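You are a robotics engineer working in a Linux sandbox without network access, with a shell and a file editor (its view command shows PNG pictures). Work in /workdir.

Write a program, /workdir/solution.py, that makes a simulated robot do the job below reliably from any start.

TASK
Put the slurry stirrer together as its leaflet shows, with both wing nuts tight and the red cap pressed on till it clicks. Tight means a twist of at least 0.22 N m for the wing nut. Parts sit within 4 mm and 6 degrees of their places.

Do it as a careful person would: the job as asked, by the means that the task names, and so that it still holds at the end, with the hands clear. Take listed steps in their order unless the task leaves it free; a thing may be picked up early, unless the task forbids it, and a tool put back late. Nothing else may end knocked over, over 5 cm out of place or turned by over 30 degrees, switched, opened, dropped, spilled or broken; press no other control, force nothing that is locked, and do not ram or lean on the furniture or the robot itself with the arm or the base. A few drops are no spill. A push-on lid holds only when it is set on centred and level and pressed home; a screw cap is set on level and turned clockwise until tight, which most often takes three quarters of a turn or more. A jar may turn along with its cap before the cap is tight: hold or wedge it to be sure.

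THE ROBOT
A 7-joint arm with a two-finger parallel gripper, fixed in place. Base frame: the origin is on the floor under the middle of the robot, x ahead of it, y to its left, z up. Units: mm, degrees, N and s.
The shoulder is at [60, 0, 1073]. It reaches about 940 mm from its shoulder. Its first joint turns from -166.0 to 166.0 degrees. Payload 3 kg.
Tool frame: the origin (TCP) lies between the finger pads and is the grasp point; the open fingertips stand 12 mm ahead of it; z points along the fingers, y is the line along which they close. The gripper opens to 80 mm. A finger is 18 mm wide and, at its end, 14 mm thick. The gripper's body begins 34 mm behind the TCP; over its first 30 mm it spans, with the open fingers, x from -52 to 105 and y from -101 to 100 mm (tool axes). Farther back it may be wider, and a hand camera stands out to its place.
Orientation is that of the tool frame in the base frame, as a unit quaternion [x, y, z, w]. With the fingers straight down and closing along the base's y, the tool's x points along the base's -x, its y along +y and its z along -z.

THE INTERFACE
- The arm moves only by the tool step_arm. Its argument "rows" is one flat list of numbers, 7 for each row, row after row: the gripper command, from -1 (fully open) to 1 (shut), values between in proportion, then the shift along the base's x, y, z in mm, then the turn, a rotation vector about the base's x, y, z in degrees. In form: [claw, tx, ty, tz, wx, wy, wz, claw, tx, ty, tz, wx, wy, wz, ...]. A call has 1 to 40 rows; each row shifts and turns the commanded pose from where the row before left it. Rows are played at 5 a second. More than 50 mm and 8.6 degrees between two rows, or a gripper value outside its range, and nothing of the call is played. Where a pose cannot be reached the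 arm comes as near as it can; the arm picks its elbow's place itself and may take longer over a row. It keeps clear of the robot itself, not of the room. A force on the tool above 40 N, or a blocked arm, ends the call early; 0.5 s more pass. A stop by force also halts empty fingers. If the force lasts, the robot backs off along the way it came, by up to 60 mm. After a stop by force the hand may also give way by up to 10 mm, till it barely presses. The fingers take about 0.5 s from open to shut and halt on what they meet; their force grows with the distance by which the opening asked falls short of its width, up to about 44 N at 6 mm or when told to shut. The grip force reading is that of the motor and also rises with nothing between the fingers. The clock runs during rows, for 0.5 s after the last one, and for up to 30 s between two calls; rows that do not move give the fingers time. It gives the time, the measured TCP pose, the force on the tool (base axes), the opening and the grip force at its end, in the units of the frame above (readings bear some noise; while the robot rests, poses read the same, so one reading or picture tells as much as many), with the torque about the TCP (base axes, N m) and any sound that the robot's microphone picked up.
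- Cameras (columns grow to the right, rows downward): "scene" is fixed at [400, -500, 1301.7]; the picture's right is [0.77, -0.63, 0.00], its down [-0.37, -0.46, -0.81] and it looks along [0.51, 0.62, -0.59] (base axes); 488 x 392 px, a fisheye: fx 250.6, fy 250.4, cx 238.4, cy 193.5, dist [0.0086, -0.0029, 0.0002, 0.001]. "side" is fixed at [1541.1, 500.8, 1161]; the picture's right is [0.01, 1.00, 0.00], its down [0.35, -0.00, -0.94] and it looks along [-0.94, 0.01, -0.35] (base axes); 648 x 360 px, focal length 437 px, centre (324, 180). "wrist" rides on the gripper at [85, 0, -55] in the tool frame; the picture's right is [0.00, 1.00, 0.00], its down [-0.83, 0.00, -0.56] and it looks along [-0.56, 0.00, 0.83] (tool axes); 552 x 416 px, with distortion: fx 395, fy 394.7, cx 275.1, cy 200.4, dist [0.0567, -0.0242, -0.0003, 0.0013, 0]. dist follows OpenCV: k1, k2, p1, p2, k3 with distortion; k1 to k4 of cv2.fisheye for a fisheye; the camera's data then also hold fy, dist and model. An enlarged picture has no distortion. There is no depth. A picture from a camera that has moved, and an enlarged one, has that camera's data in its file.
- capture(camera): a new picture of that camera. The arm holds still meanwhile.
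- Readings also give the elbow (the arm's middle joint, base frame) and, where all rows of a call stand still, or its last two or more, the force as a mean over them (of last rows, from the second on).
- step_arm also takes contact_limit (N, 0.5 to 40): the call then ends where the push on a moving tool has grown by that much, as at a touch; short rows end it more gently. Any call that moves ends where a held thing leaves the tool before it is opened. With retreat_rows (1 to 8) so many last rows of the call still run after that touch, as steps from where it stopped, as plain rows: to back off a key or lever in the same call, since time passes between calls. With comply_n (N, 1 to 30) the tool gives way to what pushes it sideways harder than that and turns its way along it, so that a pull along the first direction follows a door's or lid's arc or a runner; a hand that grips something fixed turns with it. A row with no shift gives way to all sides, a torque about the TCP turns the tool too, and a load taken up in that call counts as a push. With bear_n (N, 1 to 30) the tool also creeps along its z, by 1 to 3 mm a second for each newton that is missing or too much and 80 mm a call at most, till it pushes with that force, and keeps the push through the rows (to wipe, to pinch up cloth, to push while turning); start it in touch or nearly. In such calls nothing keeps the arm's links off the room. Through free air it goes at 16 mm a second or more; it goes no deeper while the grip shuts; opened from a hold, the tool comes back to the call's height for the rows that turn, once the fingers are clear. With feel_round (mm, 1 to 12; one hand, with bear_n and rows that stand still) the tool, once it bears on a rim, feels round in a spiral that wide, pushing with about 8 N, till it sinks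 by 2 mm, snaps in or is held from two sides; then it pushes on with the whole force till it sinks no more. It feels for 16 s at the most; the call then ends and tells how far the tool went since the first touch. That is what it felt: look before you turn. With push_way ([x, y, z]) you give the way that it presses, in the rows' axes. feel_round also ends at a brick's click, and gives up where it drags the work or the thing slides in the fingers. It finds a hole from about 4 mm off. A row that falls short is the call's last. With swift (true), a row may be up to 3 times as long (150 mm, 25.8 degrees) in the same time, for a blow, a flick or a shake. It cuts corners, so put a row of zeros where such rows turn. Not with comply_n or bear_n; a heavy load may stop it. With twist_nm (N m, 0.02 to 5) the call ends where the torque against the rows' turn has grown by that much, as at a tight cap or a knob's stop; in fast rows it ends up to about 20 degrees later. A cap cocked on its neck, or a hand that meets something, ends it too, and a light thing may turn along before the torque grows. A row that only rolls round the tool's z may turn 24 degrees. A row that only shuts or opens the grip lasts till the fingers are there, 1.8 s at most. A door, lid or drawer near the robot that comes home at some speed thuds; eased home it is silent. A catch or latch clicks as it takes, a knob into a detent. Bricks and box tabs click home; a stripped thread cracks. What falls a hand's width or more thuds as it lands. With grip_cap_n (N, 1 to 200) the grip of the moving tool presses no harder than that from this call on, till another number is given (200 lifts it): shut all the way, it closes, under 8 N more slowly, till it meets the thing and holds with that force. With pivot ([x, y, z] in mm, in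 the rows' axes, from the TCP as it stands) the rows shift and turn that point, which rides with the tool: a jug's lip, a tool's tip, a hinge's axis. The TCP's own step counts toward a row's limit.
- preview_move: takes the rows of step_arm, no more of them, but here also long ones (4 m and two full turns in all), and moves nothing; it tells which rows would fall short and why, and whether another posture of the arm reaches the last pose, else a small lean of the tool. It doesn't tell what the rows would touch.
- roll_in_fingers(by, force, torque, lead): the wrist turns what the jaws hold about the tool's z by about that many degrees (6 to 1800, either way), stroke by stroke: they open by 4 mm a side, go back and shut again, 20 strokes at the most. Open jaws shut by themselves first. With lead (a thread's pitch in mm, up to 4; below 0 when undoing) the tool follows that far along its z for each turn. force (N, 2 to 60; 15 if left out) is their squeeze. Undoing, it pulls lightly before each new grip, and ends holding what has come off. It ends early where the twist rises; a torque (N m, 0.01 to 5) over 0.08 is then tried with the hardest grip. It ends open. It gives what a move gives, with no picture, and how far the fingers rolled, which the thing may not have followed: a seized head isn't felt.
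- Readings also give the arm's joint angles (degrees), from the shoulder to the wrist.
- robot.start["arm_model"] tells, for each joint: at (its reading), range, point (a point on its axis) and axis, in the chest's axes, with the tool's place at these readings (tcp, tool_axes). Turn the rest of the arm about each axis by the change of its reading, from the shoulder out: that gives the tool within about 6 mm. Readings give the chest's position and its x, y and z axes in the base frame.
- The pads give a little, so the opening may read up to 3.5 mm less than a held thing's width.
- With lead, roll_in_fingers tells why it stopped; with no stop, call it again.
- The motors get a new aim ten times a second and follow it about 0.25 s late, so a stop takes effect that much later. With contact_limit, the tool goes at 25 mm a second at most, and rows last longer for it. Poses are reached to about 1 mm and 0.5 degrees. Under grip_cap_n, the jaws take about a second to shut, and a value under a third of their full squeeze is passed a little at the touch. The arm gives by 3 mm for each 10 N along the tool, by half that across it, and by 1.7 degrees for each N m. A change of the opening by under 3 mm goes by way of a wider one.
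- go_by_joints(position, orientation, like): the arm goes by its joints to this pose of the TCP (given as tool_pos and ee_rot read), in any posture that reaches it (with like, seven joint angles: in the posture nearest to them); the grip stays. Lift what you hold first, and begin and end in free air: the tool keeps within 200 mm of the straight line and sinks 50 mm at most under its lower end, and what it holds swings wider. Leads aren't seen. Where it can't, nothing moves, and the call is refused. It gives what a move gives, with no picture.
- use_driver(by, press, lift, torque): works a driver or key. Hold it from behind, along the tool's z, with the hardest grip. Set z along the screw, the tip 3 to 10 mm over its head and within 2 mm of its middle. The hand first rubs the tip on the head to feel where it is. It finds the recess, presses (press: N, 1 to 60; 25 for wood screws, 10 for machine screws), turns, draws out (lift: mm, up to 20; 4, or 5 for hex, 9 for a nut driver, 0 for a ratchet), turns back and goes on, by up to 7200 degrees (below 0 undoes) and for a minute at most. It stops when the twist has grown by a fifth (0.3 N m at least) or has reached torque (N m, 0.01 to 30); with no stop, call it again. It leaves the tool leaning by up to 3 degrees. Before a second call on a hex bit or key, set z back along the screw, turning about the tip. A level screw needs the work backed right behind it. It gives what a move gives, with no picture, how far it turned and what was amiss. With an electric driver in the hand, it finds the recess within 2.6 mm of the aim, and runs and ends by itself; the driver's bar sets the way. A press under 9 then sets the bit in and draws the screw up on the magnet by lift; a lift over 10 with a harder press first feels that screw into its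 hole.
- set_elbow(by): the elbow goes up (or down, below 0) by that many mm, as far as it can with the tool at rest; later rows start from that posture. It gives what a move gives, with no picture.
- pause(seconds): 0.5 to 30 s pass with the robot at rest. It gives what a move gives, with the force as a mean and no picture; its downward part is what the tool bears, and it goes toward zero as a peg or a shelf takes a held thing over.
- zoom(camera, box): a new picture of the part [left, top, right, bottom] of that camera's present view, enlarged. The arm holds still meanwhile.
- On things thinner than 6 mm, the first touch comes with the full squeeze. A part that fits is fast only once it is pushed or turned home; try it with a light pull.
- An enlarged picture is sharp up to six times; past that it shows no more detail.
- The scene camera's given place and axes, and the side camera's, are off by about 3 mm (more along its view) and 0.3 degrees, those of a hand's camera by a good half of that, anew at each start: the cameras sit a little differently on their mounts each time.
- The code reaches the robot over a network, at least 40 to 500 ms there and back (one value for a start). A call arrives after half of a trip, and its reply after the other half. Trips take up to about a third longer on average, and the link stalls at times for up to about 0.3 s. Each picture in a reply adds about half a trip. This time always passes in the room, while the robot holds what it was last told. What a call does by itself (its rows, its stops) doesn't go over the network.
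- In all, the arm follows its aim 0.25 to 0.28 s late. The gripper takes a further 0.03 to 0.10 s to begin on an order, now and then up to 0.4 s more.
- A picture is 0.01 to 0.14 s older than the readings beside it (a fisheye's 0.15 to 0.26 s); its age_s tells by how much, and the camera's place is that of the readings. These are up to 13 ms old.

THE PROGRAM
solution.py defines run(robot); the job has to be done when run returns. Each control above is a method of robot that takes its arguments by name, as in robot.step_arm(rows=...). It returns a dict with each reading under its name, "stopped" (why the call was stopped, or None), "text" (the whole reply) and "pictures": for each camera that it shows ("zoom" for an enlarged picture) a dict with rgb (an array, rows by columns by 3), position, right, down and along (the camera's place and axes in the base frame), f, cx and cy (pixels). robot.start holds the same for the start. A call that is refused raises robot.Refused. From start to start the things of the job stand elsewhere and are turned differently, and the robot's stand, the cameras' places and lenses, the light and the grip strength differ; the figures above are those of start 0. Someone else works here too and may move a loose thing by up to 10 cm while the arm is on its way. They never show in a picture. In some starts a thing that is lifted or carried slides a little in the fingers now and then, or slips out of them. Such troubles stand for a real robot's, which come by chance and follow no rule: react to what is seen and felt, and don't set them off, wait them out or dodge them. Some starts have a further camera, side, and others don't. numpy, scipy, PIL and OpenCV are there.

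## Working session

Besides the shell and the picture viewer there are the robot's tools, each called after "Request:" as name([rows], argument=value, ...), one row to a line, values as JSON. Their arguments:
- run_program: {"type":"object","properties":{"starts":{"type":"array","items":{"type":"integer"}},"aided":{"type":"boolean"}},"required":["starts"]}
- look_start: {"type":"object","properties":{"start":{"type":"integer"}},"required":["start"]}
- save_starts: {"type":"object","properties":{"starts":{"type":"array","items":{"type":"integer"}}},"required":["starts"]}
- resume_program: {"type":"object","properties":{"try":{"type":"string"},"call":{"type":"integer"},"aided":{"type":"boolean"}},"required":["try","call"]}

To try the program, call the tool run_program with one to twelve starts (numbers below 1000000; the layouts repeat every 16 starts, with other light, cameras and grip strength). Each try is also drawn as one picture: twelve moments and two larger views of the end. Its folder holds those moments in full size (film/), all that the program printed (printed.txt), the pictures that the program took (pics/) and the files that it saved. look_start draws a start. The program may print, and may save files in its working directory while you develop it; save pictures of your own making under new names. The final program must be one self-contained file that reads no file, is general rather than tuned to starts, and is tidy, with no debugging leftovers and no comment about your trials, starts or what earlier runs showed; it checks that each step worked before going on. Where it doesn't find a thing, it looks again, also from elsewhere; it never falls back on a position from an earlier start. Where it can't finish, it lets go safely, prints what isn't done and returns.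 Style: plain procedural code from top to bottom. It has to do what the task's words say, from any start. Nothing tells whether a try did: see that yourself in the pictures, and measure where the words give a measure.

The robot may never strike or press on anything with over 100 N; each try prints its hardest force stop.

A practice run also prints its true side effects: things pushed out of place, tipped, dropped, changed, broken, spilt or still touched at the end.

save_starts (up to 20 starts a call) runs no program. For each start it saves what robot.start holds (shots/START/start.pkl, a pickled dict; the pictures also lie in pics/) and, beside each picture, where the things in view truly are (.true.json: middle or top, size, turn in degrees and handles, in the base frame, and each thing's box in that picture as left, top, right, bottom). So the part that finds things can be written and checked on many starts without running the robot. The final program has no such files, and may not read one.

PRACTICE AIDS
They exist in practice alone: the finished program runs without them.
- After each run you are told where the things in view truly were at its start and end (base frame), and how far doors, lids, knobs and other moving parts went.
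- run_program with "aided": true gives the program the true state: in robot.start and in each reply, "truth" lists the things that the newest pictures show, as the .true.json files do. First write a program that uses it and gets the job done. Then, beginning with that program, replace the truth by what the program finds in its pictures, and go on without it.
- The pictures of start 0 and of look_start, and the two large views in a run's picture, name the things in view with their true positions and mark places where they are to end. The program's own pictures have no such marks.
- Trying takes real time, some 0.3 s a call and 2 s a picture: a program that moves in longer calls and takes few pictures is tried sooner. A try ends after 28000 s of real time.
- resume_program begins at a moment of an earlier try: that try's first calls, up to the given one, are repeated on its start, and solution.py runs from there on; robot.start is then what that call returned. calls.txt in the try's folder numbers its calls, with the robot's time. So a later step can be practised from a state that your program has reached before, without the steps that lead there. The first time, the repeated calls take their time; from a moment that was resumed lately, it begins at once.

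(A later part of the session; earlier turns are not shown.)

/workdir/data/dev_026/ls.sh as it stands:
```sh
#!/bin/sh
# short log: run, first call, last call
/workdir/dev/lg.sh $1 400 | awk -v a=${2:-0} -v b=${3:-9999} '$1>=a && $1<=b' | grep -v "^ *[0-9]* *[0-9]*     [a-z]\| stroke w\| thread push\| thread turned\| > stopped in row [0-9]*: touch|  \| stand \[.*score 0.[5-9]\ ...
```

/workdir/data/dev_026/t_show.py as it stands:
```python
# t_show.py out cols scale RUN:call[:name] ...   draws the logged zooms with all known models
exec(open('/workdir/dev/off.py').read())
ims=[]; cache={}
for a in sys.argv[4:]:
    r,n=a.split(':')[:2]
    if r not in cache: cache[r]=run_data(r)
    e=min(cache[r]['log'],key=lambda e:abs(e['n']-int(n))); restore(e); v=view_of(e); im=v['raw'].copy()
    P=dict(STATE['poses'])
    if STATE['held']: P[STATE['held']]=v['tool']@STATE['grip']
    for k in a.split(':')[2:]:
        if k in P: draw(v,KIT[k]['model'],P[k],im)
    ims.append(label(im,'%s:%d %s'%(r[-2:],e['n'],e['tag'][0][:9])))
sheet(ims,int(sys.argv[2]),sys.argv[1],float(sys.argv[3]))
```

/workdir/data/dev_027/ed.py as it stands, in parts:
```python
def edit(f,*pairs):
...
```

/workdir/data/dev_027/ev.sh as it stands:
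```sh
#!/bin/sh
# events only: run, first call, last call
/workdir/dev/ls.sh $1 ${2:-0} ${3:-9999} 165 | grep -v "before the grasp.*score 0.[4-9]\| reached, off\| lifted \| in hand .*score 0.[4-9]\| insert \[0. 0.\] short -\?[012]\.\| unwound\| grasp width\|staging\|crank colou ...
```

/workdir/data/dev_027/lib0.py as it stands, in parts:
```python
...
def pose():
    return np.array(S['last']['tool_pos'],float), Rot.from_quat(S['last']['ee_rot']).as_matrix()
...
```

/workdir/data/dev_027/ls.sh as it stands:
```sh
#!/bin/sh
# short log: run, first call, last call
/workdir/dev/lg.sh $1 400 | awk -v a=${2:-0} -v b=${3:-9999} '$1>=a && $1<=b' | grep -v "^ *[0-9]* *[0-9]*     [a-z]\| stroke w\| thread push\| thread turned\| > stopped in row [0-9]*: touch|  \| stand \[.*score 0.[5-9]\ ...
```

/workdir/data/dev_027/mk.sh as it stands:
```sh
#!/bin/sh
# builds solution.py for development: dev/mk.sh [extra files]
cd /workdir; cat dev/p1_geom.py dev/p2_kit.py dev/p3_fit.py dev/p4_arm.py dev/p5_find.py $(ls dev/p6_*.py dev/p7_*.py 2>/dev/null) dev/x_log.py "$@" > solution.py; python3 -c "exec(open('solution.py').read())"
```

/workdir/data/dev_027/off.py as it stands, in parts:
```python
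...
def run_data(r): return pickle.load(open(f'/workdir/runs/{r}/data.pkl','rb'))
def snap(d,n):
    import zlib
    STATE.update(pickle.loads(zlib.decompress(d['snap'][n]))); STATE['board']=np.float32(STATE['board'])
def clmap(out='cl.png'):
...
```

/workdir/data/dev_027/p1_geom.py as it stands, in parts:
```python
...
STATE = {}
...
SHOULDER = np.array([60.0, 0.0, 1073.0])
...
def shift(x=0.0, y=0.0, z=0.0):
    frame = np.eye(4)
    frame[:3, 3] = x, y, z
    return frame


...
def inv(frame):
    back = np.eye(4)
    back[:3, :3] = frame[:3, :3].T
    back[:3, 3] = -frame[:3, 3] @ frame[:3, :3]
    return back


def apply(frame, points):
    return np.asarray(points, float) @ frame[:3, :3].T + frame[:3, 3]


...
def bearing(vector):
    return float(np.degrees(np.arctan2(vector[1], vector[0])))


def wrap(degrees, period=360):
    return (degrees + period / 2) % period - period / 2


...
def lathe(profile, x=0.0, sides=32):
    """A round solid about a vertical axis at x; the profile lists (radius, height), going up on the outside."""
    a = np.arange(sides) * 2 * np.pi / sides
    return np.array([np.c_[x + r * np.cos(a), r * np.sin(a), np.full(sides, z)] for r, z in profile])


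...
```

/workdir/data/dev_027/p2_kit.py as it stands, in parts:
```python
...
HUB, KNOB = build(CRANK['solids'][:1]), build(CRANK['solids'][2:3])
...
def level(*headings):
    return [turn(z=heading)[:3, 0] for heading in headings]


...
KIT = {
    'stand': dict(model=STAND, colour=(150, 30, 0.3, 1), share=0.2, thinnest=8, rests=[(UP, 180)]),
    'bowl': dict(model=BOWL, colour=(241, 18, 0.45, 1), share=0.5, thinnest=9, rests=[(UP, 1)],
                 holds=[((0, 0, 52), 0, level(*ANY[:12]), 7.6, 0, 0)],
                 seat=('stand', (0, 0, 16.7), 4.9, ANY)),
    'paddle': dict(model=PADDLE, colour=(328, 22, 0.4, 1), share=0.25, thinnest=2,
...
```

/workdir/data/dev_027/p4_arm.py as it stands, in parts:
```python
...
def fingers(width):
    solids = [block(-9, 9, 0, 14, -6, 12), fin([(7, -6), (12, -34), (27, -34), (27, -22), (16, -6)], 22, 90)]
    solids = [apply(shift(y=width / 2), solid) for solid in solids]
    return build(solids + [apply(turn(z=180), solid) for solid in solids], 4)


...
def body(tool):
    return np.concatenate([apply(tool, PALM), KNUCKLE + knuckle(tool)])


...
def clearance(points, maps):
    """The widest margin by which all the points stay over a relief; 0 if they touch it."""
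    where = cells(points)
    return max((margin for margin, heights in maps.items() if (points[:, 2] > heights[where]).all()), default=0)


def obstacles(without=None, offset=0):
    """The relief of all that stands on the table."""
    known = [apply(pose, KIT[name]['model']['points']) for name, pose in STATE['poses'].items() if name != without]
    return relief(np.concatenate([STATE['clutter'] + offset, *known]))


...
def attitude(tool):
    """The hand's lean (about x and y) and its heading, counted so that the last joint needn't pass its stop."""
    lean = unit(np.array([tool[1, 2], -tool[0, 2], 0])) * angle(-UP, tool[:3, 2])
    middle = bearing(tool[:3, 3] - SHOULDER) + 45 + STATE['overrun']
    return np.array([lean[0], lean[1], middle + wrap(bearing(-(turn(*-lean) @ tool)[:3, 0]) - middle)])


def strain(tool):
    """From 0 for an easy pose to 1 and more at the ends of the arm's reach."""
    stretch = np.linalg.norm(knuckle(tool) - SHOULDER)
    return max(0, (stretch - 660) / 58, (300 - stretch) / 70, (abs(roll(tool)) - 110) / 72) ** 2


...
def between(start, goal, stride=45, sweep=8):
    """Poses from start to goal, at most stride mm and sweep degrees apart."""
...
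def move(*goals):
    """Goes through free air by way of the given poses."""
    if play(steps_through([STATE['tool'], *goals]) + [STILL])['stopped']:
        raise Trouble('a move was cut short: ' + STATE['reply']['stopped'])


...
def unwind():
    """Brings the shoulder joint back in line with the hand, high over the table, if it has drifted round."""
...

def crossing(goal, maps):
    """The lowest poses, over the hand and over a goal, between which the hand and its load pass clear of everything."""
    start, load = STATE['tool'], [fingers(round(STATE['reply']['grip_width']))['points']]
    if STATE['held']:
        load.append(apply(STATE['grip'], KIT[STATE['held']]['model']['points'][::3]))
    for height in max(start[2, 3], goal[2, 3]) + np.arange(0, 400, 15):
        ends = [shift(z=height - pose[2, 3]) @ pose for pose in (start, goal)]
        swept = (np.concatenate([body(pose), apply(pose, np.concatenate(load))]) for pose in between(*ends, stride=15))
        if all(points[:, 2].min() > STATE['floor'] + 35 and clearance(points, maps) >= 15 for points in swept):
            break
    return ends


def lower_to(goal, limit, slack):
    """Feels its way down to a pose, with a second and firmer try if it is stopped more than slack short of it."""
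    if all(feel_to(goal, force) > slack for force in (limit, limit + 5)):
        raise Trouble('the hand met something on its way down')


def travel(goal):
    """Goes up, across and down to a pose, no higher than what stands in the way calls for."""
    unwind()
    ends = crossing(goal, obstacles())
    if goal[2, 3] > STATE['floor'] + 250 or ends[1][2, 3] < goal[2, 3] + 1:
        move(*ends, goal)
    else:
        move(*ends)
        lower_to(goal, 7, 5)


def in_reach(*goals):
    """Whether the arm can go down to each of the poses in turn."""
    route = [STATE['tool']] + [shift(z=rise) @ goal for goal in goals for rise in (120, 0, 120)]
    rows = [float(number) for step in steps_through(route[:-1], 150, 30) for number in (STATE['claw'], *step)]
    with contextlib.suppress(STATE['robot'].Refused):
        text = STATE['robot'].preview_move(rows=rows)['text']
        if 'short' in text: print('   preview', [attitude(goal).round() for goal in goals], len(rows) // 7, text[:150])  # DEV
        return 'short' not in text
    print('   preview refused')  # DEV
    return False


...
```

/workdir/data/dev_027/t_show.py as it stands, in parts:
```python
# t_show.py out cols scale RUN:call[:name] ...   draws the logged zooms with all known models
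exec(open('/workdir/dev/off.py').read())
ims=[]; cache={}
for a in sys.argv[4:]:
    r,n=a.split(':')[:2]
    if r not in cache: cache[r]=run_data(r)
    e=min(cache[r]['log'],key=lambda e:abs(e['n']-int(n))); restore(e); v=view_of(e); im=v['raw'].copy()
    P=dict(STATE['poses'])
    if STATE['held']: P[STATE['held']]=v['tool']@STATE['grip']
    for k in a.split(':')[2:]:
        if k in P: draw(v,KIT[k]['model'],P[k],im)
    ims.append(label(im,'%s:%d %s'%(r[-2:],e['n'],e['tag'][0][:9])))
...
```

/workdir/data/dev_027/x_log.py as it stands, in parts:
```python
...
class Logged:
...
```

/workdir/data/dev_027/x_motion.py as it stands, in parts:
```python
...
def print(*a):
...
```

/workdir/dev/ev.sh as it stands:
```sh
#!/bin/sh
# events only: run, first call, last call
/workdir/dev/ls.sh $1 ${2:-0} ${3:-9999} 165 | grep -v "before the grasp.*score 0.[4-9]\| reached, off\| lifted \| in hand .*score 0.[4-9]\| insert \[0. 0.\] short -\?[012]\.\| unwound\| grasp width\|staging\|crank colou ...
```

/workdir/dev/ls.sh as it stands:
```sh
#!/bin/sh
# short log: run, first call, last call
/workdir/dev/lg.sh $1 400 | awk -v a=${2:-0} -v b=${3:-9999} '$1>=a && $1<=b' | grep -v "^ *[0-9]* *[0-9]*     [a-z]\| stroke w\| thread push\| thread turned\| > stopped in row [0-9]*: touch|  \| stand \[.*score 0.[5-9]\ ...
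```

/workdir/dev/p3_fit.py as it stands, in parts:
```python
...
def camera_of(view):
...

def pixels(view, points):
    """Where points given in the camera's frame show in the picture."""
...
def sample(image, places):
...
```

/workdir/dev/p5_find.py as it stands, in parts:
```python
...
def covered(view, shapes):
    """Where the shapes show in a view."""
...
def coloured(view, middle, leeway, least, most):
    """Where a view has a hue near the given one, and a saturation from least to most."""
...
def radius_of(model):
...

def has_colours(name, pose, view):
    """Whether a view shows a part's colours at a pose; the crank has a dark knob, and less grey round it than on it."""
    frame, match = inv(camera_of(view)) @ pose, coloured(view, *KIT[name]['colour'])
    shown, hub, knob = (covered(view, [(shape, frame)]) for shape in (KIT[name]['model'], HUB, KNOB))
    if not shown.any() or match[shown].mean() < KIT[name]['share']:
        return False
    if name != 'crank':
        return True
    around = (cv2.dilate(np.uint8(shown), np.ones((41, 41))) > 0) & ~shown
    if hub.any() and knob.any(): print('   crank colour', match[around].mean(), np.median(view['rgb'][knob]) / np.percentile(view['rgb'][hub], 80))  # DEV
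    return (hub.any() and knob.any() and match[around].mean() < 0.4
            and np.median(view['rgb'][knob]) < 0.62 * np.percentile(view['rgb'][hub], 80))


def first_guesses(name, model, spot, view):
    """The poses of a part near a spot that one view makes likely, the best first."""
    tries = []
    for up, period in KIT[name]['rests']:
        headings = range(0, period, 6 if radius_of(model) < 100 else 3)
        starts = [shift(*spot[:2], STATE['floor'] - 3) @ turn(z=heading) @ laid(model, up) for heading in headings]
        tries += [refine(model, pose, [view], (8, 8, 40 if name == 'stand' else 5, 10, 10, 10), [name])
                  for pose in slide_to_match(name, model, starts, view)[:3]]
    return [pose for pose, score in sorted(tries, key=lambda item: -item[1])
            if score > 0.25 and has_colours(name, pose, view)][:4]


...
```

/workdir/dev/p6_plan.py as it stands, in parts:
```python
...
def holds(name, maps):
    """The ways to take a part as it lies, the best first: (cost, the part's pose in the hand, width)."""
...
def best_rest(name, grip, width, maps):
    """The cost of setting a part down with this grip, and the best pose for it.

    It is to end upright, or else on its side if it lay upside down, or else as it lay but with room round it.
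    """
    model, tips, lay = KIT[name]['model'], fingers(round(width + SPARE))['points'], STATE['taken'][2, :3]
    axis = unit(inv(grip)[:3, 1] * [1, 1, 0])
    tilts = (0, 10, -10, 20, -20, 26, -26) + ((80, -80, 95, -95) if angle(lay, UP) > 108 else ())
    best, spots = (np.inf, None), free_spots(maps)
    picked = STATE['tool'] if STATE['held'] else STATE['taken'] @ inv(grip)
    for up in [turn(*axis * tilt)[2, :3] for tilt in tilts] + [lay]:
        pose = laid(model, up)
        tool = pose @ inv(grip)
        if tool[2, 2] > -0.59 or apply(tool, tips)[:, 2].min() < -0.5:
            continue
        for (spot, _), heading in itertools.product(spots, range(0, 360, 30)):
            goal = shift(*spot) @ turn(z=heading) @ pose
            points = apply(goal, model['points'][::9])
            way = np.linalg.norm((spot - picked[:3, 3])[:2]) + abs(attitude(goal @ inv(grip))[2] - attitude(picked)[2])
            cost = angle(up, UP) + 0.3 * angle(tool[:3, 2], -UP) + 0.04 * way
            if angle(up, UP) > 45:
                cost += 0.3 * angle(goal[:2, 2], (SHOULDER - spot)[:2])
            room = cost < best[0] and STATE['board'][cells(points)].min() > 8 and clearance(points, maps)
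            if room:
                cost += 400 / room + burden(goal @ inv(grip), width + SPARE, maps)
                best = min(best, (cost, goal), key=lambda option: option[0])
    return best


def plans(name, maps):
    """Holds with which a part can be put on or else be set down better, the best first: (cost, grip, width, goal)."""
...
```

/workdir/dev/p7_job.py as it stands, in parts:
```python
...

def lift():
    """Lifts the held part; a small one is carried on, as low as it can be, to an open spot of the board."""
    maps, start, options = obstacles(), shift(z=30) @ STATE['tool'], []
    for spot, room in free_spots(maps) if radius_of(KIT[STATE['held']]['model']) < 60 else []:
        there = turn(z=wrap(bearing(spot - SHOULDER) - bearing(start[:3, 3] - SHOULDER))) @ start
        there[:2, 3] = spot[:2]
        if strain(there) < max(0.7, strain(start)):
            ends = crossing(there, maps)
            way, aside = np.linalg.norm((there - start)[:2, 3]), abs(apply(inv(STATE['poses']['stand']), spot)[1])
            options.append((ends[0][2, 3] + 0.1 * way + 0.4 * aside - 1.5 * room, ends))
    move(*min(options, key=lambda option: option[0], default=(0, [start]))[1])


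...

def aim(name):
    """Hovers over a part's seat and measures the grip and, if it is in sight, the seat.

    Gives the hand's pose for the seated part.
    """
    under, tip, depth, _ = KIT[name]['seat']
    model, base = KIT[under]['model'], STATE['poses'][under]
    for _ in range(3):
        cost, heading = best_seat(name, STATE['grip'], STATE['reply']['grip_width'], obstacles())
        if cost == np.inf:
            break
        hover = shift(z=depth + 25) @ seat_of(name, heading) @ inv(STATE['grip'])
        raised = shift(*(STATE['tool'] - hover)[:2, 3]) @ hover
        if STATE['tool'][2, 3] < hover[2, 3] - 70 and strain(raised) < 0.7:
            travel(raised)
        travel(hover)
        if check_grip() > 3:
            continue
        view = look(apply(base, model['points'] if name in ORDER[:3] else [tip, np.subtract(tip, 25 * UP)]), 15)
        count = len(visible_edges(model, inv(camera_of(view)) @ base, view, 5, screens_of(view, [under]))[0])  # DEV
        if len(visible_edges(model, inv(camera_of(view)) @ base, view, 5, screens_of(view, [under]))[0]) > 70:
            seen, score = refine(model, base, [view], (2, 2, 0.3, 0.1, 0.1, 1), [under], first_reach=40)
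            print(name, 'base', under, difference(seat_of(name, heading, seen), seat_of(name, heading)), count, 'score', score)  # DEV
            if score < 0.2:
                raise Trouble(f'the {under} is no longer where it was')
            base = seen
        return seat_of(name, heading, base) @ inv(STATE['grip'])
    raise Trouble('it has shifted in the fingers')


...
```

```bash
cd /workdir; python3 - <<'E'
exec(open('dev/ed.py').read())
edit('p5_find.py',(("def has_colours","def first_guesses"),'''def looks_right(name, pose, view):
    """Whether a view shows a part's colours at a pose.

    The cap has a dark hole in its base alone. The crank has a dark knob, and less grey round it than on it.
    """
    frame, match = inv(camera_of(view)) @ pose, coloured(view, *KIT[name]['colour'])
    shown, hub, knob = (covered(view, [(shape, frame)]) for shape in (KIT[name]['model'], HUB, KNOB))
    if not shown.any() or match[shown].mean() < KIT[name]['share']:
        return False
    if name == 'cap' and abs(pose[2, 2]) > 0.7:
        rings = lathe([(radius, 18 if pose[2, 2] > 0 else 0) for radius in (2, 6)])
        inner, outer = sample(view['rgb'], pixels(view, apply(frame, rings))).sum(2)
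        return (np.percentile(inner, 25) < 0.7 * np.median(outer)) == (pose[2, 2] < 0)
    if name == 'crank':
        around = (cv2.dilate(np.uint8(shown), np.ones((41, 41))) > 0) & ~shown
        return (hub.any() and knob.any() and match[around].mean() < 0.4
                and np.median(view['rgb'][knob]) < 0.62 * np.percentile(view['rgb'][hub], 80))
    return True


'''))
s=open('dev/p5_find.py').read().replace('has_colours','looks_right'); open('dev/p5_find.py','w').write(s)
edit('p4_arm.py',(("def crossing","def lower_to"),'''def crossing(route, maps):
    """The hand's pose and those of a route, raised to the lowest level at which the hand and its load pass clear."""
    route, load = [STATE['tool'], *route], [fingers(round(STATE['reply']['grip_width']))['points']]
    if STATE['held']:
        load.append(apply(STATE['grip'], KIT[STATE['held']]['model']['points'][::3]))
    for height in max(route[0][2, 3], route[-1][2, 3]) + np.arange(0, 400, 15):
        raised = [shift(z=height - pose[2, 3]) @ pose for pose in route]
        swept = (np.concatenate([body(pose), apply(pose, np.concatenate(load))])
                 for ends in zip(raised, raised[1:]) for pose in between(*ends, stride=15))
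        if all(points[:, 2].min() > STATE['floor'] + 35 and clearance(points, maps) >= 15 for points in swept):
            break
    return raised


'''),(("def travel","def in_reach"),'''def travel(goal, by=()):
    """Goes up, across by way of the given poses, and down to a goal, no higher than what is in the way calls for."""
    unwind()
    raised = crossing([*by, goal], obstacles())
    if goal[2, 3] > STATE['floor'] + 250 or raised[-1][2, 3] < goal[2, 3] + 1:
        move(*raised, goal)
    else:
        move(*raised)
        lower_to(goal, 7, 5)


'''))
edit('p7_job.py',("crossing(there, maps)","crossing([there], maps)"),
("""        raised = shift(*(STATE['tool'] - hover)[:2, 3]) @ hover
        if STATE['tool'][2, 3] < hover[2, 3] - 70 and strain(raised) < 0.7:
            travel(raised)
        travel(hover)
""","""        travel(hover, approach(hover) if small(name) else [])
"""),
("if radius_of(KIT[STATE['held']]['model']) < 60 else []","if small(STATE['held']) else []"),
("def lift():","def small(name):\n    return radius_of(KIT[name]['model']) < 60\n\n\ndef lift():"),
("def aim(name):",'''def approach(goal):
    """Poses on the way to a goal over the stirrer: the hand turns first, then keeps off the bowl for as long as it can."""
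    axis = STATE['poses']['stand'][:3, 3]
    start, end = ((pose[:3, 3] - axis) * [1, 1, 0] for pose in (STATE['tool'], goal))
    places, near = [start], bearing(SHOULDER - axis)
    if min(np.linalg.norm(end), np.linalg.norm(end - start)) > 60:
        first, last = wrap(bearing(start) - near), wrap(bearing(end) - near)
        headings = near + np.linspace(first, last, 2 + int(abs(last - first) / 30))
        places += [135 * way for way in level(*headings[1:])]
    return [pose for pose in (shift(*(place - end)) @ goal for place in places) if strain(pose) < 0.7]


def aim(name):'''))
edit('p6_plan.py',("((80, -80, 95, -95) if","((88, -88, 97, -97) if"))
E
cat > dev/x_drop.py <<'E'

# ---- development only: lets go of parts at random, to exercise the recovery
import random
DROP={'left':None,'last':None,'done':{}}
_step=Logged.step_arm
def _dropping(s,**k):
    name=STATE['held']
    if name!=DROP['last']:
        DROP.update(last=name,left=None)
        if name and random.random()<DROP_P.get(name,0) and DROP['done'].get(name,0)<2: DROP['left']=random.randint(1,DROP_ROWS.get(name,45))
    n=len(k['rows'])//7
    if name and DROP['left'] is not None and 'contact_limit' not in k and 'pivot' not in k and n>2:
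        if DROP['left']>=n: DROP['left']-=n
        else:
            n=min(max(DROP['left'],1),33); DROP['left']=None; DROP['done'][name]=DROP['done'].get(name,0)+1
            r=np.reshape(k['rows'],(-1,7)).copy(); w=1-(STATE['reply']['grip_width']+8)/40
            r=np.r_[r[:n+1],np.zeros((6,7))]; r[n:n+4,0]=w; r[n+4:,0]=1
            out=_step(s,rows=[float(x) for x in r.ravel()]); print('FORCED DROP',name,apply(inv(STATE['poses']['stand']),out['tool_pos']).round(),out['grip_width']); return out
    return _step(s,**k)
Logged.step_arm=_dropping
DROP_P={'bowl':0.4,'paddle':0.5,'bar':0.4,'first nut':0.4,'second nut':0.4,'crank':0.5,'cap':0.5}
DROP_ROWS={'bowl':14,'paddle':20,'bar':18,'crank':30,'cap':30,'first nut':35,'second nut':35}
E
dev/mk.sh dev/x_drop.py dev/x_run.py
```

```text
(no output)
```

Request:
run_program(starts=[64,66,67,68,70,71], aided=true)

```text
start 64: the program ran to its end; ended at 1767 s after 961 calls; force stops 0; side effects: none; picture: runs/031_start64/film.png
truly, at the start (base frame, mm): small stirrer bowl middle [330.0, 778.0, 795.0], turned -45.0 degrees; stirrer paddle middle [681.0, 504.0, 820.0], turned -40.0 degrees; bridge bar middle [377.0, 511.0, 766.0], turned -43.0 degrees; crank middle [593.0, 237.0, 773.0], turned -174.0 degrees; wing nut middle [156.0, 720.0, 772.0], turned 108.0 degrees; wing nut middle [110.0, 654.0, 763.0], turned 165.0 degrees; shaft cap middle [370.0, 379.0, 759.0], turned -88.0 degrees
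truly, at the end (base frame, mm): small stirrer bowl middle [484.0, 618.0, 807.0], turned -30.0 degrees; stirrer paddle middle [484.0, 618.0, 836.0], turned 45.0 degrees; bridge bar middle [483.0, 617.0, 863.0], turned -45.0 degrees; crank middle [503.0, 598.0, 895.0], turned -45.0 degrees; wing nut middle [411.0, 689.0, 883.0], turned -105.0 degrees; wing nut middle [555.0, 544.0, 883.0], turned -134.0 degrees; shaft cap middle [484.0, 618.0, 898.0], turned -104.0 degrees; stirrer stand middle [483.0, 617.0, 819.0], turned -45.0 degrees; plywood work board middle [448.0, 582.0, 754.0], turned -45.0 degrees

start 66: the program ran to its end; ended at 1704 s after 896 calls; force stops 0; side effects: none; picture: runs/031_start66/film.png
truly, at the start (base frame, mm): small stirrer bowl middle [223.0, 672.0, 795.0], turned -45.0 degrees; stirrer paddle middle [547.0, 377.0, 820.0], turned -25.0 degrees; bridge bar middle [271.0, 405.0, 766.0], turned -43.0 degrees; crank middle [282.0, 284.0, 779.0], turned 104.0 degrees; wing nut middle [151.0, 542.0, 772.0], turned 156.0 degrees; wing nut middle [59.0, 541.0, 772.0], turned 163.0 degrees; shaft cap middle [346.0, 243.0, 768.0], turned -159.0 degrees; low brown carton middle [6.0, 819.0, 797.0], turned 135.0 degrees
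truly, at the end (base frame, mm): small stirrer bowl middle [377.0, 510.0, 807.0], turned -15.0 degrees; stirrer paddle middle [377.0, 510.0, 836.0], turned -135.0 degrees; bridge bar middle [376.0, 511.0, 863.0], turned -45.0 degrees; crank middle [396.0, 491.0, 895.0], turned -44.0 degrees; wing nut middle [449.0, 438.0, 883.0], turned -30.0 degrees; wing nut middle [304.0, 582.0, 883.0], turned 167.0 degrees; shaft cap middle [377.0, 510.0, 898.0], turned -101.0 degrees; stirrer stand middle [377.0, 510.0, 819.0], turned -45.0 degrees; plywood work board middle [341.0, 476.0, 754.0], turned -45.0 degrees

start 67: the program ran to its end; ended at 846 s after 495 calls; force stops 0; side effects: none; picture: runs/031_start67/film.png
truly, at the start (base frame, mm): small stirrer bowl middle [672.0, -153.0, 795.0], turned -135.0 degrees; stirrer paddle middle [432.0, -534.0, 820.0], turned -82.0 degrees; bridge bar middle [405.0, -200.0, 766.0], turned -133.0 degrees; crank middle [368.0, -410.0, 782.0], turned -176.0 degrees; wing nut middle [406.0, -89.0, 765.0], turned -43.0 degrees; wing nut middle [622.0, 0.0, 772.0], turned -115.0 degrees; shaft cap middle [266.0, -214.0, 759.0], turned 173.0 degrees
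truly, at the end (base frame, mm): small stirrer bowl middle [631.0, -165.0, 823.0], turned -175.0 degrees; stirrer paddle middle [432.0, -534.0, 820.0], turned -82.0 degrees; bridge bar middle [405.0, -200.0, 766.0], turned -133.0 degrees; crank middle [368.0, -410.0, 782.0], turned -176.0 degrees; wing nut middle [406.0, -89.0, 765.0], turned -43.0 degrees; wing nut middle [622.0, 0.0, 772.0], turned -115.0 degrees; shaft cap middle [266.0, -214.0, 759.0], turned 173.0 degrees

start 68: the program ran to its end; ended at 2722 s after 1052 calls; force stops 0; side effects: none; picture: runs/031_start68/film.png
truly, at the start (base frame, mm): small stirrer bowl middle [330.0, 707.0, 795.0], turned -45.0 degrees; stirrer paddle middle [735.0, 486.0, 818.0], turned -46.0 degrees; bridge bar middle [377.0, 441.0, 766.0], turned -43.0 degrees; crank middle [487.0, 209.0, 778.0], turned 173.0 degrees; wing nut middle [138.0, 590.0, 772.0], turned 139.0 degrees; wing nut middle [421.0, 315.0, 772.0], turned 103.0 degrees; shaft cap middle [345.0, 387.0, 768.0], turned 91.0 degrees
truly, at the end (base frame, mm): small stirrer bowl middle [481.0, 546.0, 807.0], turned 135.0 degrees; stirrer paddle middle [482.0, 547.0, 836.0], turned -135.0 degrees; bridge bar middle [483.0, 548.0, 863.0], turned -46.0 degrees; crank middle [574.0, 329.0, 769.0], turned -150.0 degrees; wing nut middle [555.0, 475.0, 883.0], turned 136.0 degrees; wing nut middle [411.0, 620.0, 883.0], turned 79.0 degrees; shaft cap middle [345.0, 388.0, 768.0], turned 91.0 degrees

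start 70: the program ran to its end; ended at 1049 s after 599 calls; force stops 0; side effects: none; picture: runs/031_start70/film.png
truly, at the start (base frame, mm): small stirrer bowl middle [179.0, 805.0, 795.0], turned -130.0 degrees; stirrer paddle middle [524.0, 462.0, 820.0], turned 42.0 degrees; bridge bar middle [235.0, 511.0, 766.0], turned -43.0 degrees; crank middle [453.0, 357.0, 782.0], turned -147.0 degrees; wing nut middle [83.0, 574.0, 772.0], turned -143.0 degrees; wing nut middle [203.0, 456.0, 772.0], turned 126.0 degrees; shaft cap middle [168.0, 510.0, 768.0], turned 137.0 degrees; stirrer leaflet middle [766.0, 237.0, 883.0], turned -27.0 degrees
truly, at the end (base frame, mm): small stirrer bowl middle [343.0, 616.0, 807.0], turned -127.0 degrees; stirrer paddle middle [343.0, 616.0, 836.0], turned 45.0 degrees; bridge bar middle [342.0, 616.0, 863.0], turned -45.0 degrees; crank middle [362.0, 597.0, 895.0], turned -45.0 degrees; wing nut middle [271.0, 689.0, 883.0], turned -104.0 degrees; wing nut middle [415.0, 544.0, 883.0], turned 152.0 degrees; shaft cap middle [343.0, 616.0, 898.0], turned 167.0 degrees; stirrer stand middle [343.0, 616.0, 819.0], turned -45.0 degrees; plywood work board middle [307.0, 582.0, 754.0], turned -45.0 degrees

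start 71: the program ran to its end; ended at 1129 s after 677 calls; force stops 0; side effects: none; picture: runs/031_start71/film.png
truly, at the start (base frame, mm): small stirrer bowl middle [330.0, 636.0, 795.0], turned -45.0 degrees; stirrer paddle middle [683.0, 402.0, 820.0], turned -134.0 degrees; bridge bar middle [377.0, 370.0, 766.0], turned -43.0 degrees; crank middle [625.0, 308.0, 782.0], turned 73.0 degrees; wing nut middle [213.0, 421.0, 763.0], turned 165.0 degrees; wing nut middle [159.0, 467.0, 763.0], turned -165.0 degrees; shaft cap middle [348.0, 283.0, 759.0], turned 175.0 degrees; plywood work board middle [448.0, 441.0, 754.0], turned -45.0 degrees; stirrer stand middle [483.0, 476.0, 819.0], turned -45.0 degrees
truly, at the end (base frame, mm): small stirrer bowl middle [482.0, 477.0, 807.0], turned -45.0 degrees; stirrer paddle middle [482.0, 478.0, 836.0], turned 135.0 degrees; bridge bar middle [481.0, 477.0, 863.0], turned -45.0 degrees; crank middle [501.0, 458.0, 895.0], turned -45.0 degrees; wing nut middle [410.0, 549.0, 883.0], turned -117.0 degrees; wing nut middle [554.0, 404.0, 883.0], turned -134.0 degrees; shaft cap middle [482.0, 478.0, 898.0], turned -56.0 degrees; stirrer stand middle [482.0, 476.0, 819.0], turned -45.0 degrees; plywood work board middle [447.0, 440.0, 754.0], turned -45.0 degrees
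```

```bash
cd /workdir; cat > dev/tr.sh <<'E'
#!/bin/sh
# troubles only
/workdir/dev/ev.sh $1 ${2:-0} ${3:-9999} | grep -v "DONE\|tighten\|held thing left\|slipped out\| insert \| base \|snap\|cap pressed" | sed 's/ nut / /; s/ cost / c/; s/ tilt 0$//' | cut -c1-${4:-125}
E
chmod +x dev/tr.sh; for s in 67 68; do echo == $s; dev/tr.sh 031_start$s; done
```

```text
== 67
 88 138 bowl hold 7.60 [-0 -0 52] c11.60 pick [0 -0 90] place [0 -0 15] at [0 -0 12]
 100 172 FORCED DROP bowl [-133 1 198] 0
 199 325 The bowl: it is nowhere to be seen.
 299 496 The bowl: it is nowhere to be seen.
 393 655 The bowl: it is nowhere to be seen.
 491 825 The bowl: it is nowhere to be seen.
 491 825 Stopping: the bowl could not be dealt with.
 495 846 Not done: bowl, paddle, bar, first nut, second nut, crank, cap
== 68
 84 155 bowl hold 7.60 [0 0 52] c12.75 pick [0 0 -0] place [-0 0 90] at [-0 -0 12]
 96 188 FORCED DROP bowl [-17 -2 198] 0
 96 195 > None | : thud [-0.7, -1.2, -0.1] 0
 106 206 bowl hold 7.60 [0 0 52] c14.63 pick [6 6 -11] place [-0 0 90] at [-0 -0 12]
 137 263 paddle hold 12 [-1 0 94] c37.61 pick [5 -13 210] place [-19 -11 120] at [1 -1 15]
 169 325 bar hold 38 [-91 0 15] c53.82 pick [-5 -6 137] place [-5 -5 135] at [-0 -0 97]
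 199 381 first hold 42 [0 -0 21] c22.44 pick [1 -0 193] place [-0 0 195] at [-102 -0 118]
 246 468 first hold 42 [3 8 20] c111.68 pick [-11 28 201] place [-16 -47 161] at [163 -145 2] tilt 10
 261 526 first set down; c44.31 lowest -0.45
 269 537 first hold 42 [-0 -0 21] c13.45 pick [-1 1 0] place [-0 -0 195] at [-102 -0 118]
 274 560 first before the grasp [-0.15 0.34 -0.01 -0.1 -0 0.39] score 0.02
 274 560 The first nut: it is no longer where it was.
 312 616 first hold 42 [0 -0 21] c13.45 pick [-0 0 190] place [-0 0 195] at [-102 -0 118]
 427 830 second hold 18 [-0 -0 15] c30.97 pick [0 -0 140] place [-0 0 165] at [102 -0 118]
 542 1041 crank hold 21.80 [-0 0 14] c21.24 pick [8 -8 -7] place [-0 0 135] at [-1 -2 115]
 553 1072 crank in hand [-0.45 0.38 -0.31 -0.07 -0.17 -0.39] score 0.38
 554 1072 FORCED DROP crank [223 26 140] 0.10
 592 1133 crank hold 21.80 [3 -0 3] c211.58 doubt 6 pick [0 -3 179] place [2 -3 209] at [233 57 19] tilt 153
 602 1183 FORCED DROP crank [225 26 63] 0
 640 1245 crank hold 21.80 [4 0 4] c183.99 doubt 3 pick [-2 -19 -4] place [-19 33 30] at [224 -93 13] tilt 97
 654 1313 crank set down; c138.42 lowest 2.10
 662 1326 crank hold 21.80 [4 0 4] c168.39 doubt 3 pick [9 -16 30] place [-19 33 30] at [224 -93 13] tilt 97
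 679 1394 crank set down; cinf lowest 6.60
 687 1407 crank hold 21.80 [4 0 3] c168.97 doubt 3 pick [10 -16 30] place [-19 33 30] at [224 -93 13] tilt 97
 701 1474 crank set down; cinf lowest 5.69
 709 1488 crank hold 21.80 [4 0 4] c168.74 doubt 3 pick [9 -16 32] place [-19 33 30] at [224 -93 13] tilt 97
 723 1561 crank set down; c139.02 lowest 3.12
 731 1572 crank hold 21.80 [4 0 4] c168.30 doubt 3 pick [9 -16 30] place [-19 33 30] at [224 -93 13] tilt 97
 745 1639 crank set down; cinf lowest 6.32
 753 1652 crank hold 21.80 [4 0 4] c168.50 doubt 3 pick [9 -16 30] place [-19 33 30] at [224 -93 13] tilt 97
 767 1719 crank set down; cinf lowest 6.10
 775 1732 crank hold 21.80 [4 0 4] c168.67 doubt 3 pick [10 -16 29] place [-19 33 30] at [224 -93 13] tilt 97
 789 1799 crank set down; cinf lowest 5.98
 797 1812 crank hold 21.80 [5 0 3] c169.62 doubt 3 pick [10 -16 29] place [-19 33 30] at [224 -93 13] tilt 97
 814 1883 crank set down; cinf lowest 5.09
 822 1896 crank hold 21.80 [4 0 4] c168.95 doubt 3 pick [10 -16 28] place [-19 33 30] at [224 -93 13] tilt 97
 836 1964 crank set down; cinf lowest 5.85
 844 1976 crank hold 21.80 [4 0 4] c169.06 doubt 3 pick [9 -16 29] place [-19 33 30] at [224 -93 13] tilt 97
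 858 2044 crank set down; cinf lowest 7.03
 866 2057 crank hold 21.80 [4 0 4] c169.21 doubt 3 pick [10 -16 29] place [-19 33 30] at [224 -93 13] tilt 97
 882 2126 crank set down; cinf lowest 6.49
 890 2139 crank hold 21.80 [5 0 3] c170.59 doubt 3 pick [11 -15 31] place [-19 33 30] at [224 -93 13] tilt 97
 904 2207 crank set down; cinf lowest 6.20
 912 2221 crank hold 21.80 [5 0 3] c170.81 doubt 3 pick [11 -15 33] place [-19 33 30] at [224 -93 13] tilt 97
 928 2290 crank set down; cinf lowest 5.95
 936 2304 crank hold 21.80 [4 0 4] c169.71 doubt 3 pick [9 -16 32] place [-19 33 30] at [224 -93 13] tilt 97
 950 2371 crank set down; cinf lowest 6.22
 958 2385 crank hold 21.80 [4 0 4] c169.81 doubt 3 pick [9 -16 30] place [-19 33 30] at [224 -93 13] tilt 97
 973 2454 crank set down; cinf lowest 5.86
 981 2467 crank hold 21.80 [4 0 4] c173.18 doubt 3 pick [9 -16 31] place [-19 33 30] at [224 -93 13] tilt 97
 997 2538 crank set down; cinf lowest 5.87
1005 2551 crank hold 21.80 [4 0 4] c173.36 doubt 3 pick [9 -16 31] place [-19 33 30] at [224 -93 13] tilt 97
1019 2621 crank set down; cinf lowest 6.82
1027 2634 crank hold 21.80 [5 0 3] c179.83 doubt 3 pick [10 -16 30] place [-19 33 30] at [224 -93 13] tilt 97
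1041 2704 crank set down; cinf lowest 5.22
1048 2717 Stopping: the crank could not be dealt with.
1052 2722 Not done: crank, cap
```

```bash
cd /workdir; for s in 64 66 70 71; do echo == $s; dev/tr.sh 031_start$s | grep -v "hold .* at \[-\?[0-9]* -\?[0-9] [0-9]*\]$"; done
```

```text
== 64
 227 400 first hold 18 [-3 -1 17] c95.28 pick [25 17 123] place [29 8 105] at [-216 -119 0]
 241 439 first set down; c26.64 lowest 0.12
 262 484 FORCED DROP first [-135 -0 165] 0.20
 262 490 > None | : thud [0.0, -0.1, 0.4] 0.20
 300 546 first hold 38.72 [2 3 17] c218.23 doubt 6 pick [-8 -29 -15] place [15 -26 30] at [-151 -148 0]
 309 587 The first nut: it turned as the fingers closed.
 313 602 first set down; c28.12 lowest 0.07
 361 685 FORCED DROP first [-216 -120 65] 0.20
 624 1138 The crank: there is no room to take hold of it.
 707 1274 The crank: there is no room to take hold of it.
 748 1350 crank hold 19 [55 8 36] c122.45 pick [-34 -20 126] place [45 0 90] at [237 -98 -0]
 762 1395 crank set down; c35.81 lowest -0.96
 784 1445 crank in hand [-0.37 0.29 0.25 0.18 -0.31 -0.37] score 0.37
 785 1445 FORCED DROP crank [186 19 235] 0
 785 1454 > None | : thud [-0.2, 0.2, -0.6] 0
 837 1552 FORCED DROP crank [-2 -2 180] 0.10
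 890 1650 FORCED DROP cap [217 -119 194] 0.10
 890 1654 > None | : thud [-0.5, 0.4, 0.3] 0.10
 961 1767 The stirrer is put together.
== 66
 133 237 FORCED DROP paddle [86 9 230] 0
 171 294 paddle hold 12 [3 3 90] c156.26 doubt 3 pick [-3 7 139] place [-12 12 45] at [223 -39 38] tilt 88
 185 343 paddle set down; c118.49 lowest -5.40
 193 353 paddle hold 12 [4 4 91] c112.07 pick [28 -33 220] place [12 46 165] at [251 -147 12] tilt 20
 198 380 The paddle: the hand met something on its way down.
 238 441 paddle hold 12 [2 2 90] c148.61 pick [4 -5 41] place [-12 12 45] at [223 -38 38] tilt 88
 252 488 paddle set down; c112.87 lowest -1.77
 260 498 paddle hold 12 [2 2 90] c148.92 pick [5 -4 50] place [-12 12 45] at [223 -38 38] tilt 88
 272 530 FORCED DROP paddle [223 -144 92] 0.40
 310 590 paddle hold 12 [2 2 90] c149.26 pick [5 -4 50] place [-12 12 45] at [222 -40 38] tilt 88
 325 637 paddle set down; c111.01 lowest -1.64
 333 647 paddle hold 12 [2 2 90] c148.83 pick [4 -5 42] place [-12 12 45] at [222 -40 38] tilt 88
 348 688 paddle set down; c110.21 lowest -2.11
 356 698 paddle hold 12 [2 2 90] c148.80 pick [4 -5 41] place [-12 12 45] at [222 -40 38] tilt 88
 370 738 paddle set down; c110.19 lowest -1.95
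 378 747 paddle hold 12 [2 2 90] c148.81 pick [4 -5 41] place [-12 12 45] at [222 -40 38] tilt 88
 392 789 paddle set down; c113.53 lowest 1.25
 400 799 paddle hold 12 [8 7 89] c124.96 pick [37 -12 231] place [24 42 150] at [255 -148 18] tilt 26
 417 859 paddle set down; c59.25 lowest -0.08
 471 958 FORCED DROP bar [-91 1 180] 0
 632 1226 second before the grasp [0.54 1.22 0.02 -0.1 -0.08 -0.27] score 0.04
 632 1226 The second nut: it is no longer where it was.
 683 1317 FORCED DROP second [-27 -132 157] 0
 683 1323 > None | : thud [0.3, -0.7, -0.7] 0
 837 1605 crank in hand [-0.03 0.04 0.34 -0.54 0.09 0.04] score 0.38
 896 1704 The stirrer is put together.
== 70
 182 315 FORCED DROP first [-193 -113 65] 0.10
 340 596 FORCED DROP second [108 -78 165] 0
 340 603 > None | : thud [-0.5, -0.4, 0.1] 0
 525 927 FORCED DROP cap [-48 -198 62] 0.10
 599 1049 The stirrer is put together.
== 71
 186 304 FORCED DROP first [-218 -111 169] 0
 186 309 > None | : thud [0.0, 0.5, -0.2] 0
 248 410 thread pull -0.38 time_s: 410.4 
 248 410 The first nut: the thread did not catch.
 252 426 first set down; c18.64 lowest -0.32
 413 690 FORCED DROP second [-222 -109 57] 0.20
 607 1013 FORCED DROP cap [222 -117 158] 0.20
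 607 1016 > None | : thud [-0.5, -0.3, -0.6] 0.20
 677 1128 The stirrer is put together.
```

```bash
cd /workdir; awk '$1>=620 && $1<=750' runs/031_start64/out.txt | grep -v "find\|^ *[0-9]* *[0-9]*     [a-z]" | cut -c1-200 | head -30; cat > /tmp/t.py <<'E'
exec(open('/workdir/dev/off.py').read())
d=run_data('031_start64'); print(sorted(d['snap'])); print([(t['centre'],t['tilt'],t['yaw']) for t in d['seen'] if 'crank' in t['name']][:2])
for n in (624,707,748):
    snap(d,n); S=STATE['poses']['stand']; p=STATE['poses']['crank']; print(n,apply(inv(S),p[:3,3]),p[2,:3],bearing((inv(S)@p)[:3,0]))
    maps=obstacles('crank'); STATE['taken']=p; H=holds('crank',maps); print(len(H),[(round(c),w,attitude(p@inv(g)).round()) for c,g,w in H[:5]])
    print([(round(c),w) for c,g,w,_ in plans('crank',maps)])
    if n==624: clmap('a.png')
E
python3 /tmp/t.py
```

```text
 624 1138 stand [ 0.13 -0.35  0.01 -0.   -0.   -0.17] score 0.68
 624 1138 second nut inspected at [101.97  -0.47 111.06] tilt 0.36 yaw 91.38 score 0.61
 624 1138 DONE second nut
 624 1138 The crank: there is no room to take hold of it.
 632 1150 stand [-0.07 -0.22 -0.   -0.   -0.    0.01] score 0.66
 632 1150 crank inspected at [ -0.2    2.75 115.28] tilt 0.76 yaw 0.62 score 0.11
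 660 1188 crank score 0.65 colour True
 661 1188 crank hold 21.80 [-0.  0. 14.] cost 23.22 doubt 0 pick [0. 0. 6.] place [ -0.   0. 135.] at [ -1.  -0. 114.] tilt 0
 666 1217 crank before the grasp [-0.63  0.25 -0.27 -0.32 -0.15  0.02] score 0.64
 669 1222 crank reached, off by [-0.91 -0.13  0.74 -0.11 -0.07 -0.37] [0.3, 0.0, -0.1]
 670 1224 crank grasp width 21.80 of 21.80 force 12.80 [0.4, -0.2, 0.2]
 672 1228    > stopped in row 7: the held thing left the tool; the commanded pose is now the measured one |  [0.1, 0.3, 0.0] 0.20
 672 1228 The crank: it slipped out of the fingers.
 681 1239 stand [-0.2  -0.01 -0.01 -0.   -0.    0.  ] score 0.67
 681 1239 crank inspected at [ -0.1    2.86 115.14] tilt 1.72 yaw 0.47 score 0.10
 707 1274 crank score 0.39 colour True
 707 1274 The crank: there is no room to take hold of it.
 715 1297 stand [ 0.25  0.08  0.01 -0.   -0.    0.  ] score 0.67
 715 1297 crank inspected at [ -0.04   2.66 115.36] tilt 2.63 yaw 0.64 score 0.10
 741 1332 crank score 0.35 colour True
 747 1350 crank score 0.60 colour True
 748 1350 crank hold 19 [55.  8. 36.] cost 122.45 doubt 0 pick [-34. -20. 126.] place [45.  0. 90.] at [237. -98.  -0.] tilt 0
[86, 117, 118, 146, 147, 159, 197, 226, 227, 249, 262, 300, 309, 351, 361, 399, 510, 511, 624, 661, 672, 707, 748, 772, 785, 825, 837, 847, 877, 878, 890, 928, 961]
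[([593.0, 237.0, 773.0], 0, -174.0), ([585.0, 288.0, 766.0], 84, -145.0)]
624 [ 839.63 -130.28   73.9 ] [-0.99 -0.02 -0.15] 30.285554423149964
0 []
[]
707 [ 834.93 -117.93   74.07] [-0.99 -0.07 -0.14] 41.99525386117443
0 []
[]
748 [ 331.77 -137.47    3.05] [0.07 0.99 0.1 ] -100.06302950472309
61 [(50, 19, array([ -4.,   2., 125.])), (50, 19, array([-10.,  -2., 125.])), (51, 19, array([  2.,   6., 125.])), (52, 19, array([ -4.,   2., -55.])), (52, 19, array([-10.,  -2., -55.]))]
[(122, 19), (122, 19), (129, 19), (131, 19), (136, 19), (138, 19), (139, 19), (143, 19), (144, 19), (144, 19), (149, 19), (192, 19), (192, 19), (194, 19), (194, 19)]
```

View /workdir/v/a.png

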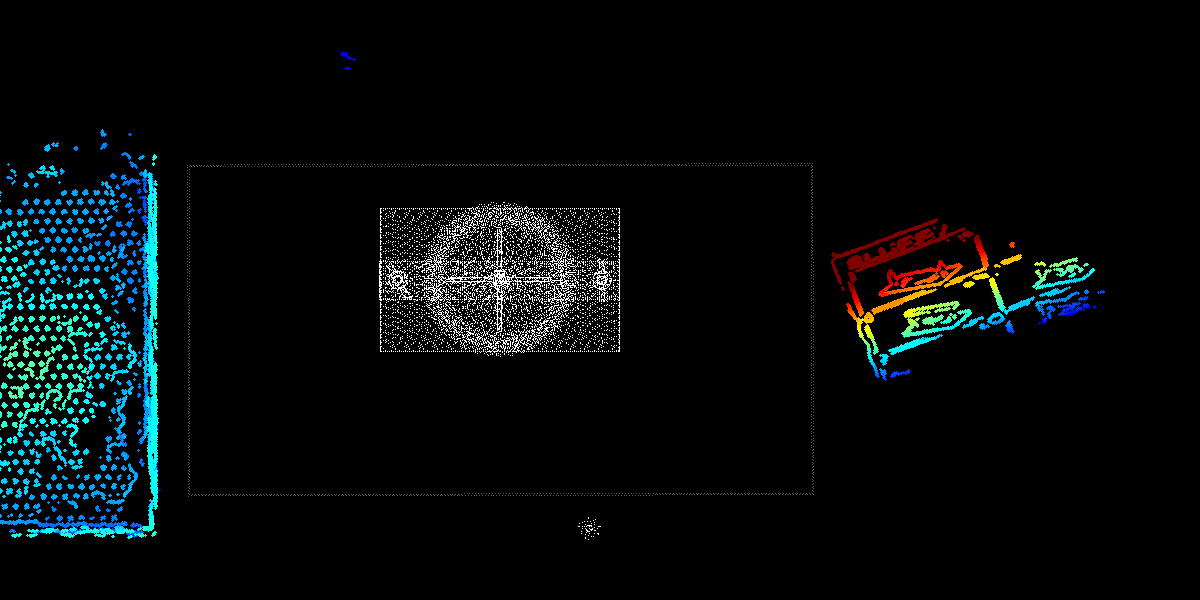

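```bash
cd /workdir; grep "crank" runs/031_start64/out.txt | grep "find\|crank score" | cut -c1-100; grep -h "crank score" runs/029*/out.txt runs/031*/out.txt | awk '{printf "%s/%s ",$5,substr($7,1,1)}'; echo; for k in bowl paddle bar nut cap; do echo -n "$k: "; grep -h "$k score" runs/029*/out.txt runs/031*/out.txt | awk '{printf "%s/%s ",substr($(NF-2),3),substr($NF,1,1)}'; echo; done; python3 dev/t_show.py a.png 3 0.7 031_start64:705 031_start64:707 031_start64:739 031_start64:741 031_start64:745 031_start64:747
```

```text
  77  130 crank score 0.41 colour True
  77  130 find crank [912.3  -59.92 769.  ] True
 660 1188 crank score 0.65 colour True
 660 1188 find crank [599.49 237.56 768.94] True
 707 1274 crank score 0.39 colour True
 707 1274 find crank [911.71 -59.58 768.92] True
 741 1332 crank score 0.35 colour True
 741 1332 find crank [909.88 -62.51 768.93] False
 741 1332 find crank [579.94 883.02 768.93] False
 743 1341 find crank [ 67.86 641.39 768.93] False
 743 1341 find crank [591.96 847.76 768.93] False
 747 1350 crank score 0.60 colour True
 747 1350 find crank [609.37 283.38 768.93] True
 769 1408 crank score 0.47 colour True
 820 1503 crank score 0.36 colour True
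 820 1503 find crank [909.83 -59.32 768.93] False
 824 1516 crank score 0.53 colour True
 824 1516 find crank [661.73 467.85 768.93] True
0.55/T 0.49/T 0.20/T 0.58/T 0.65/T 0.51/T 0.49/T 0.41/T 0.65/T 0.39/T 0.35/T 0.60/T 0.47/T 0.36/T 0.53/T 0.18/T 0.59/T 0.47/T 0.58/T 0.48/T 0.52/T 0.57/T 0.50/T 0.53/T 0.60/T 0.47/T 0.50/T 0.50/T 0.50/T 0.50/T 0.50/T 0.50/T 0.51/T 0.49/T 0.51/T 0.52/T 0.52/T 0.51/T 0.51/T 0.30/T 0.52/T 0.45/T 
bowl: 55/T 58/T 59/T 60/T 54/T 56/T 50/T 55/T 60/T 55/T 56/T 56/T 52/T 
paddle: 65/T 64/T 69/T 61/T 61/T 58/T 63/T 65/T 57/T 56/T 59/T 56/T 58/T 57/T 57/T 55/T 54/T 68/T 62/T 63/T 62/T 62/T 
bar: 61/T 63/T 78/T 70/T 64/T 66/T 69/T 63/T 68/T 64/T 70/T 65/T 70/T 
nut: 64/T 68/T 63/T 62/T 60/T 67/T 67/T 63/T 70/T 68/T 54/T 64/T 58/T 57/T 57/T 57/T 65/T 60/T 60/T 70/T 67/T 62/T 53/T 70/T 67/T 63/T 70/T 73/T 70/T 65/T 57/T 66/T 70/T 60/T 62/T 65/T 68/T 63/T 63/T 64/T 56/T 57/T 59/T 59/T 62/T 
cap: 64/T 63/T 62/T 51/T 59/T 52/T 50/T 52/T 49/T 60/T 62/T 42/T 62/T 65/T 61/T 45/T 58/T 
```

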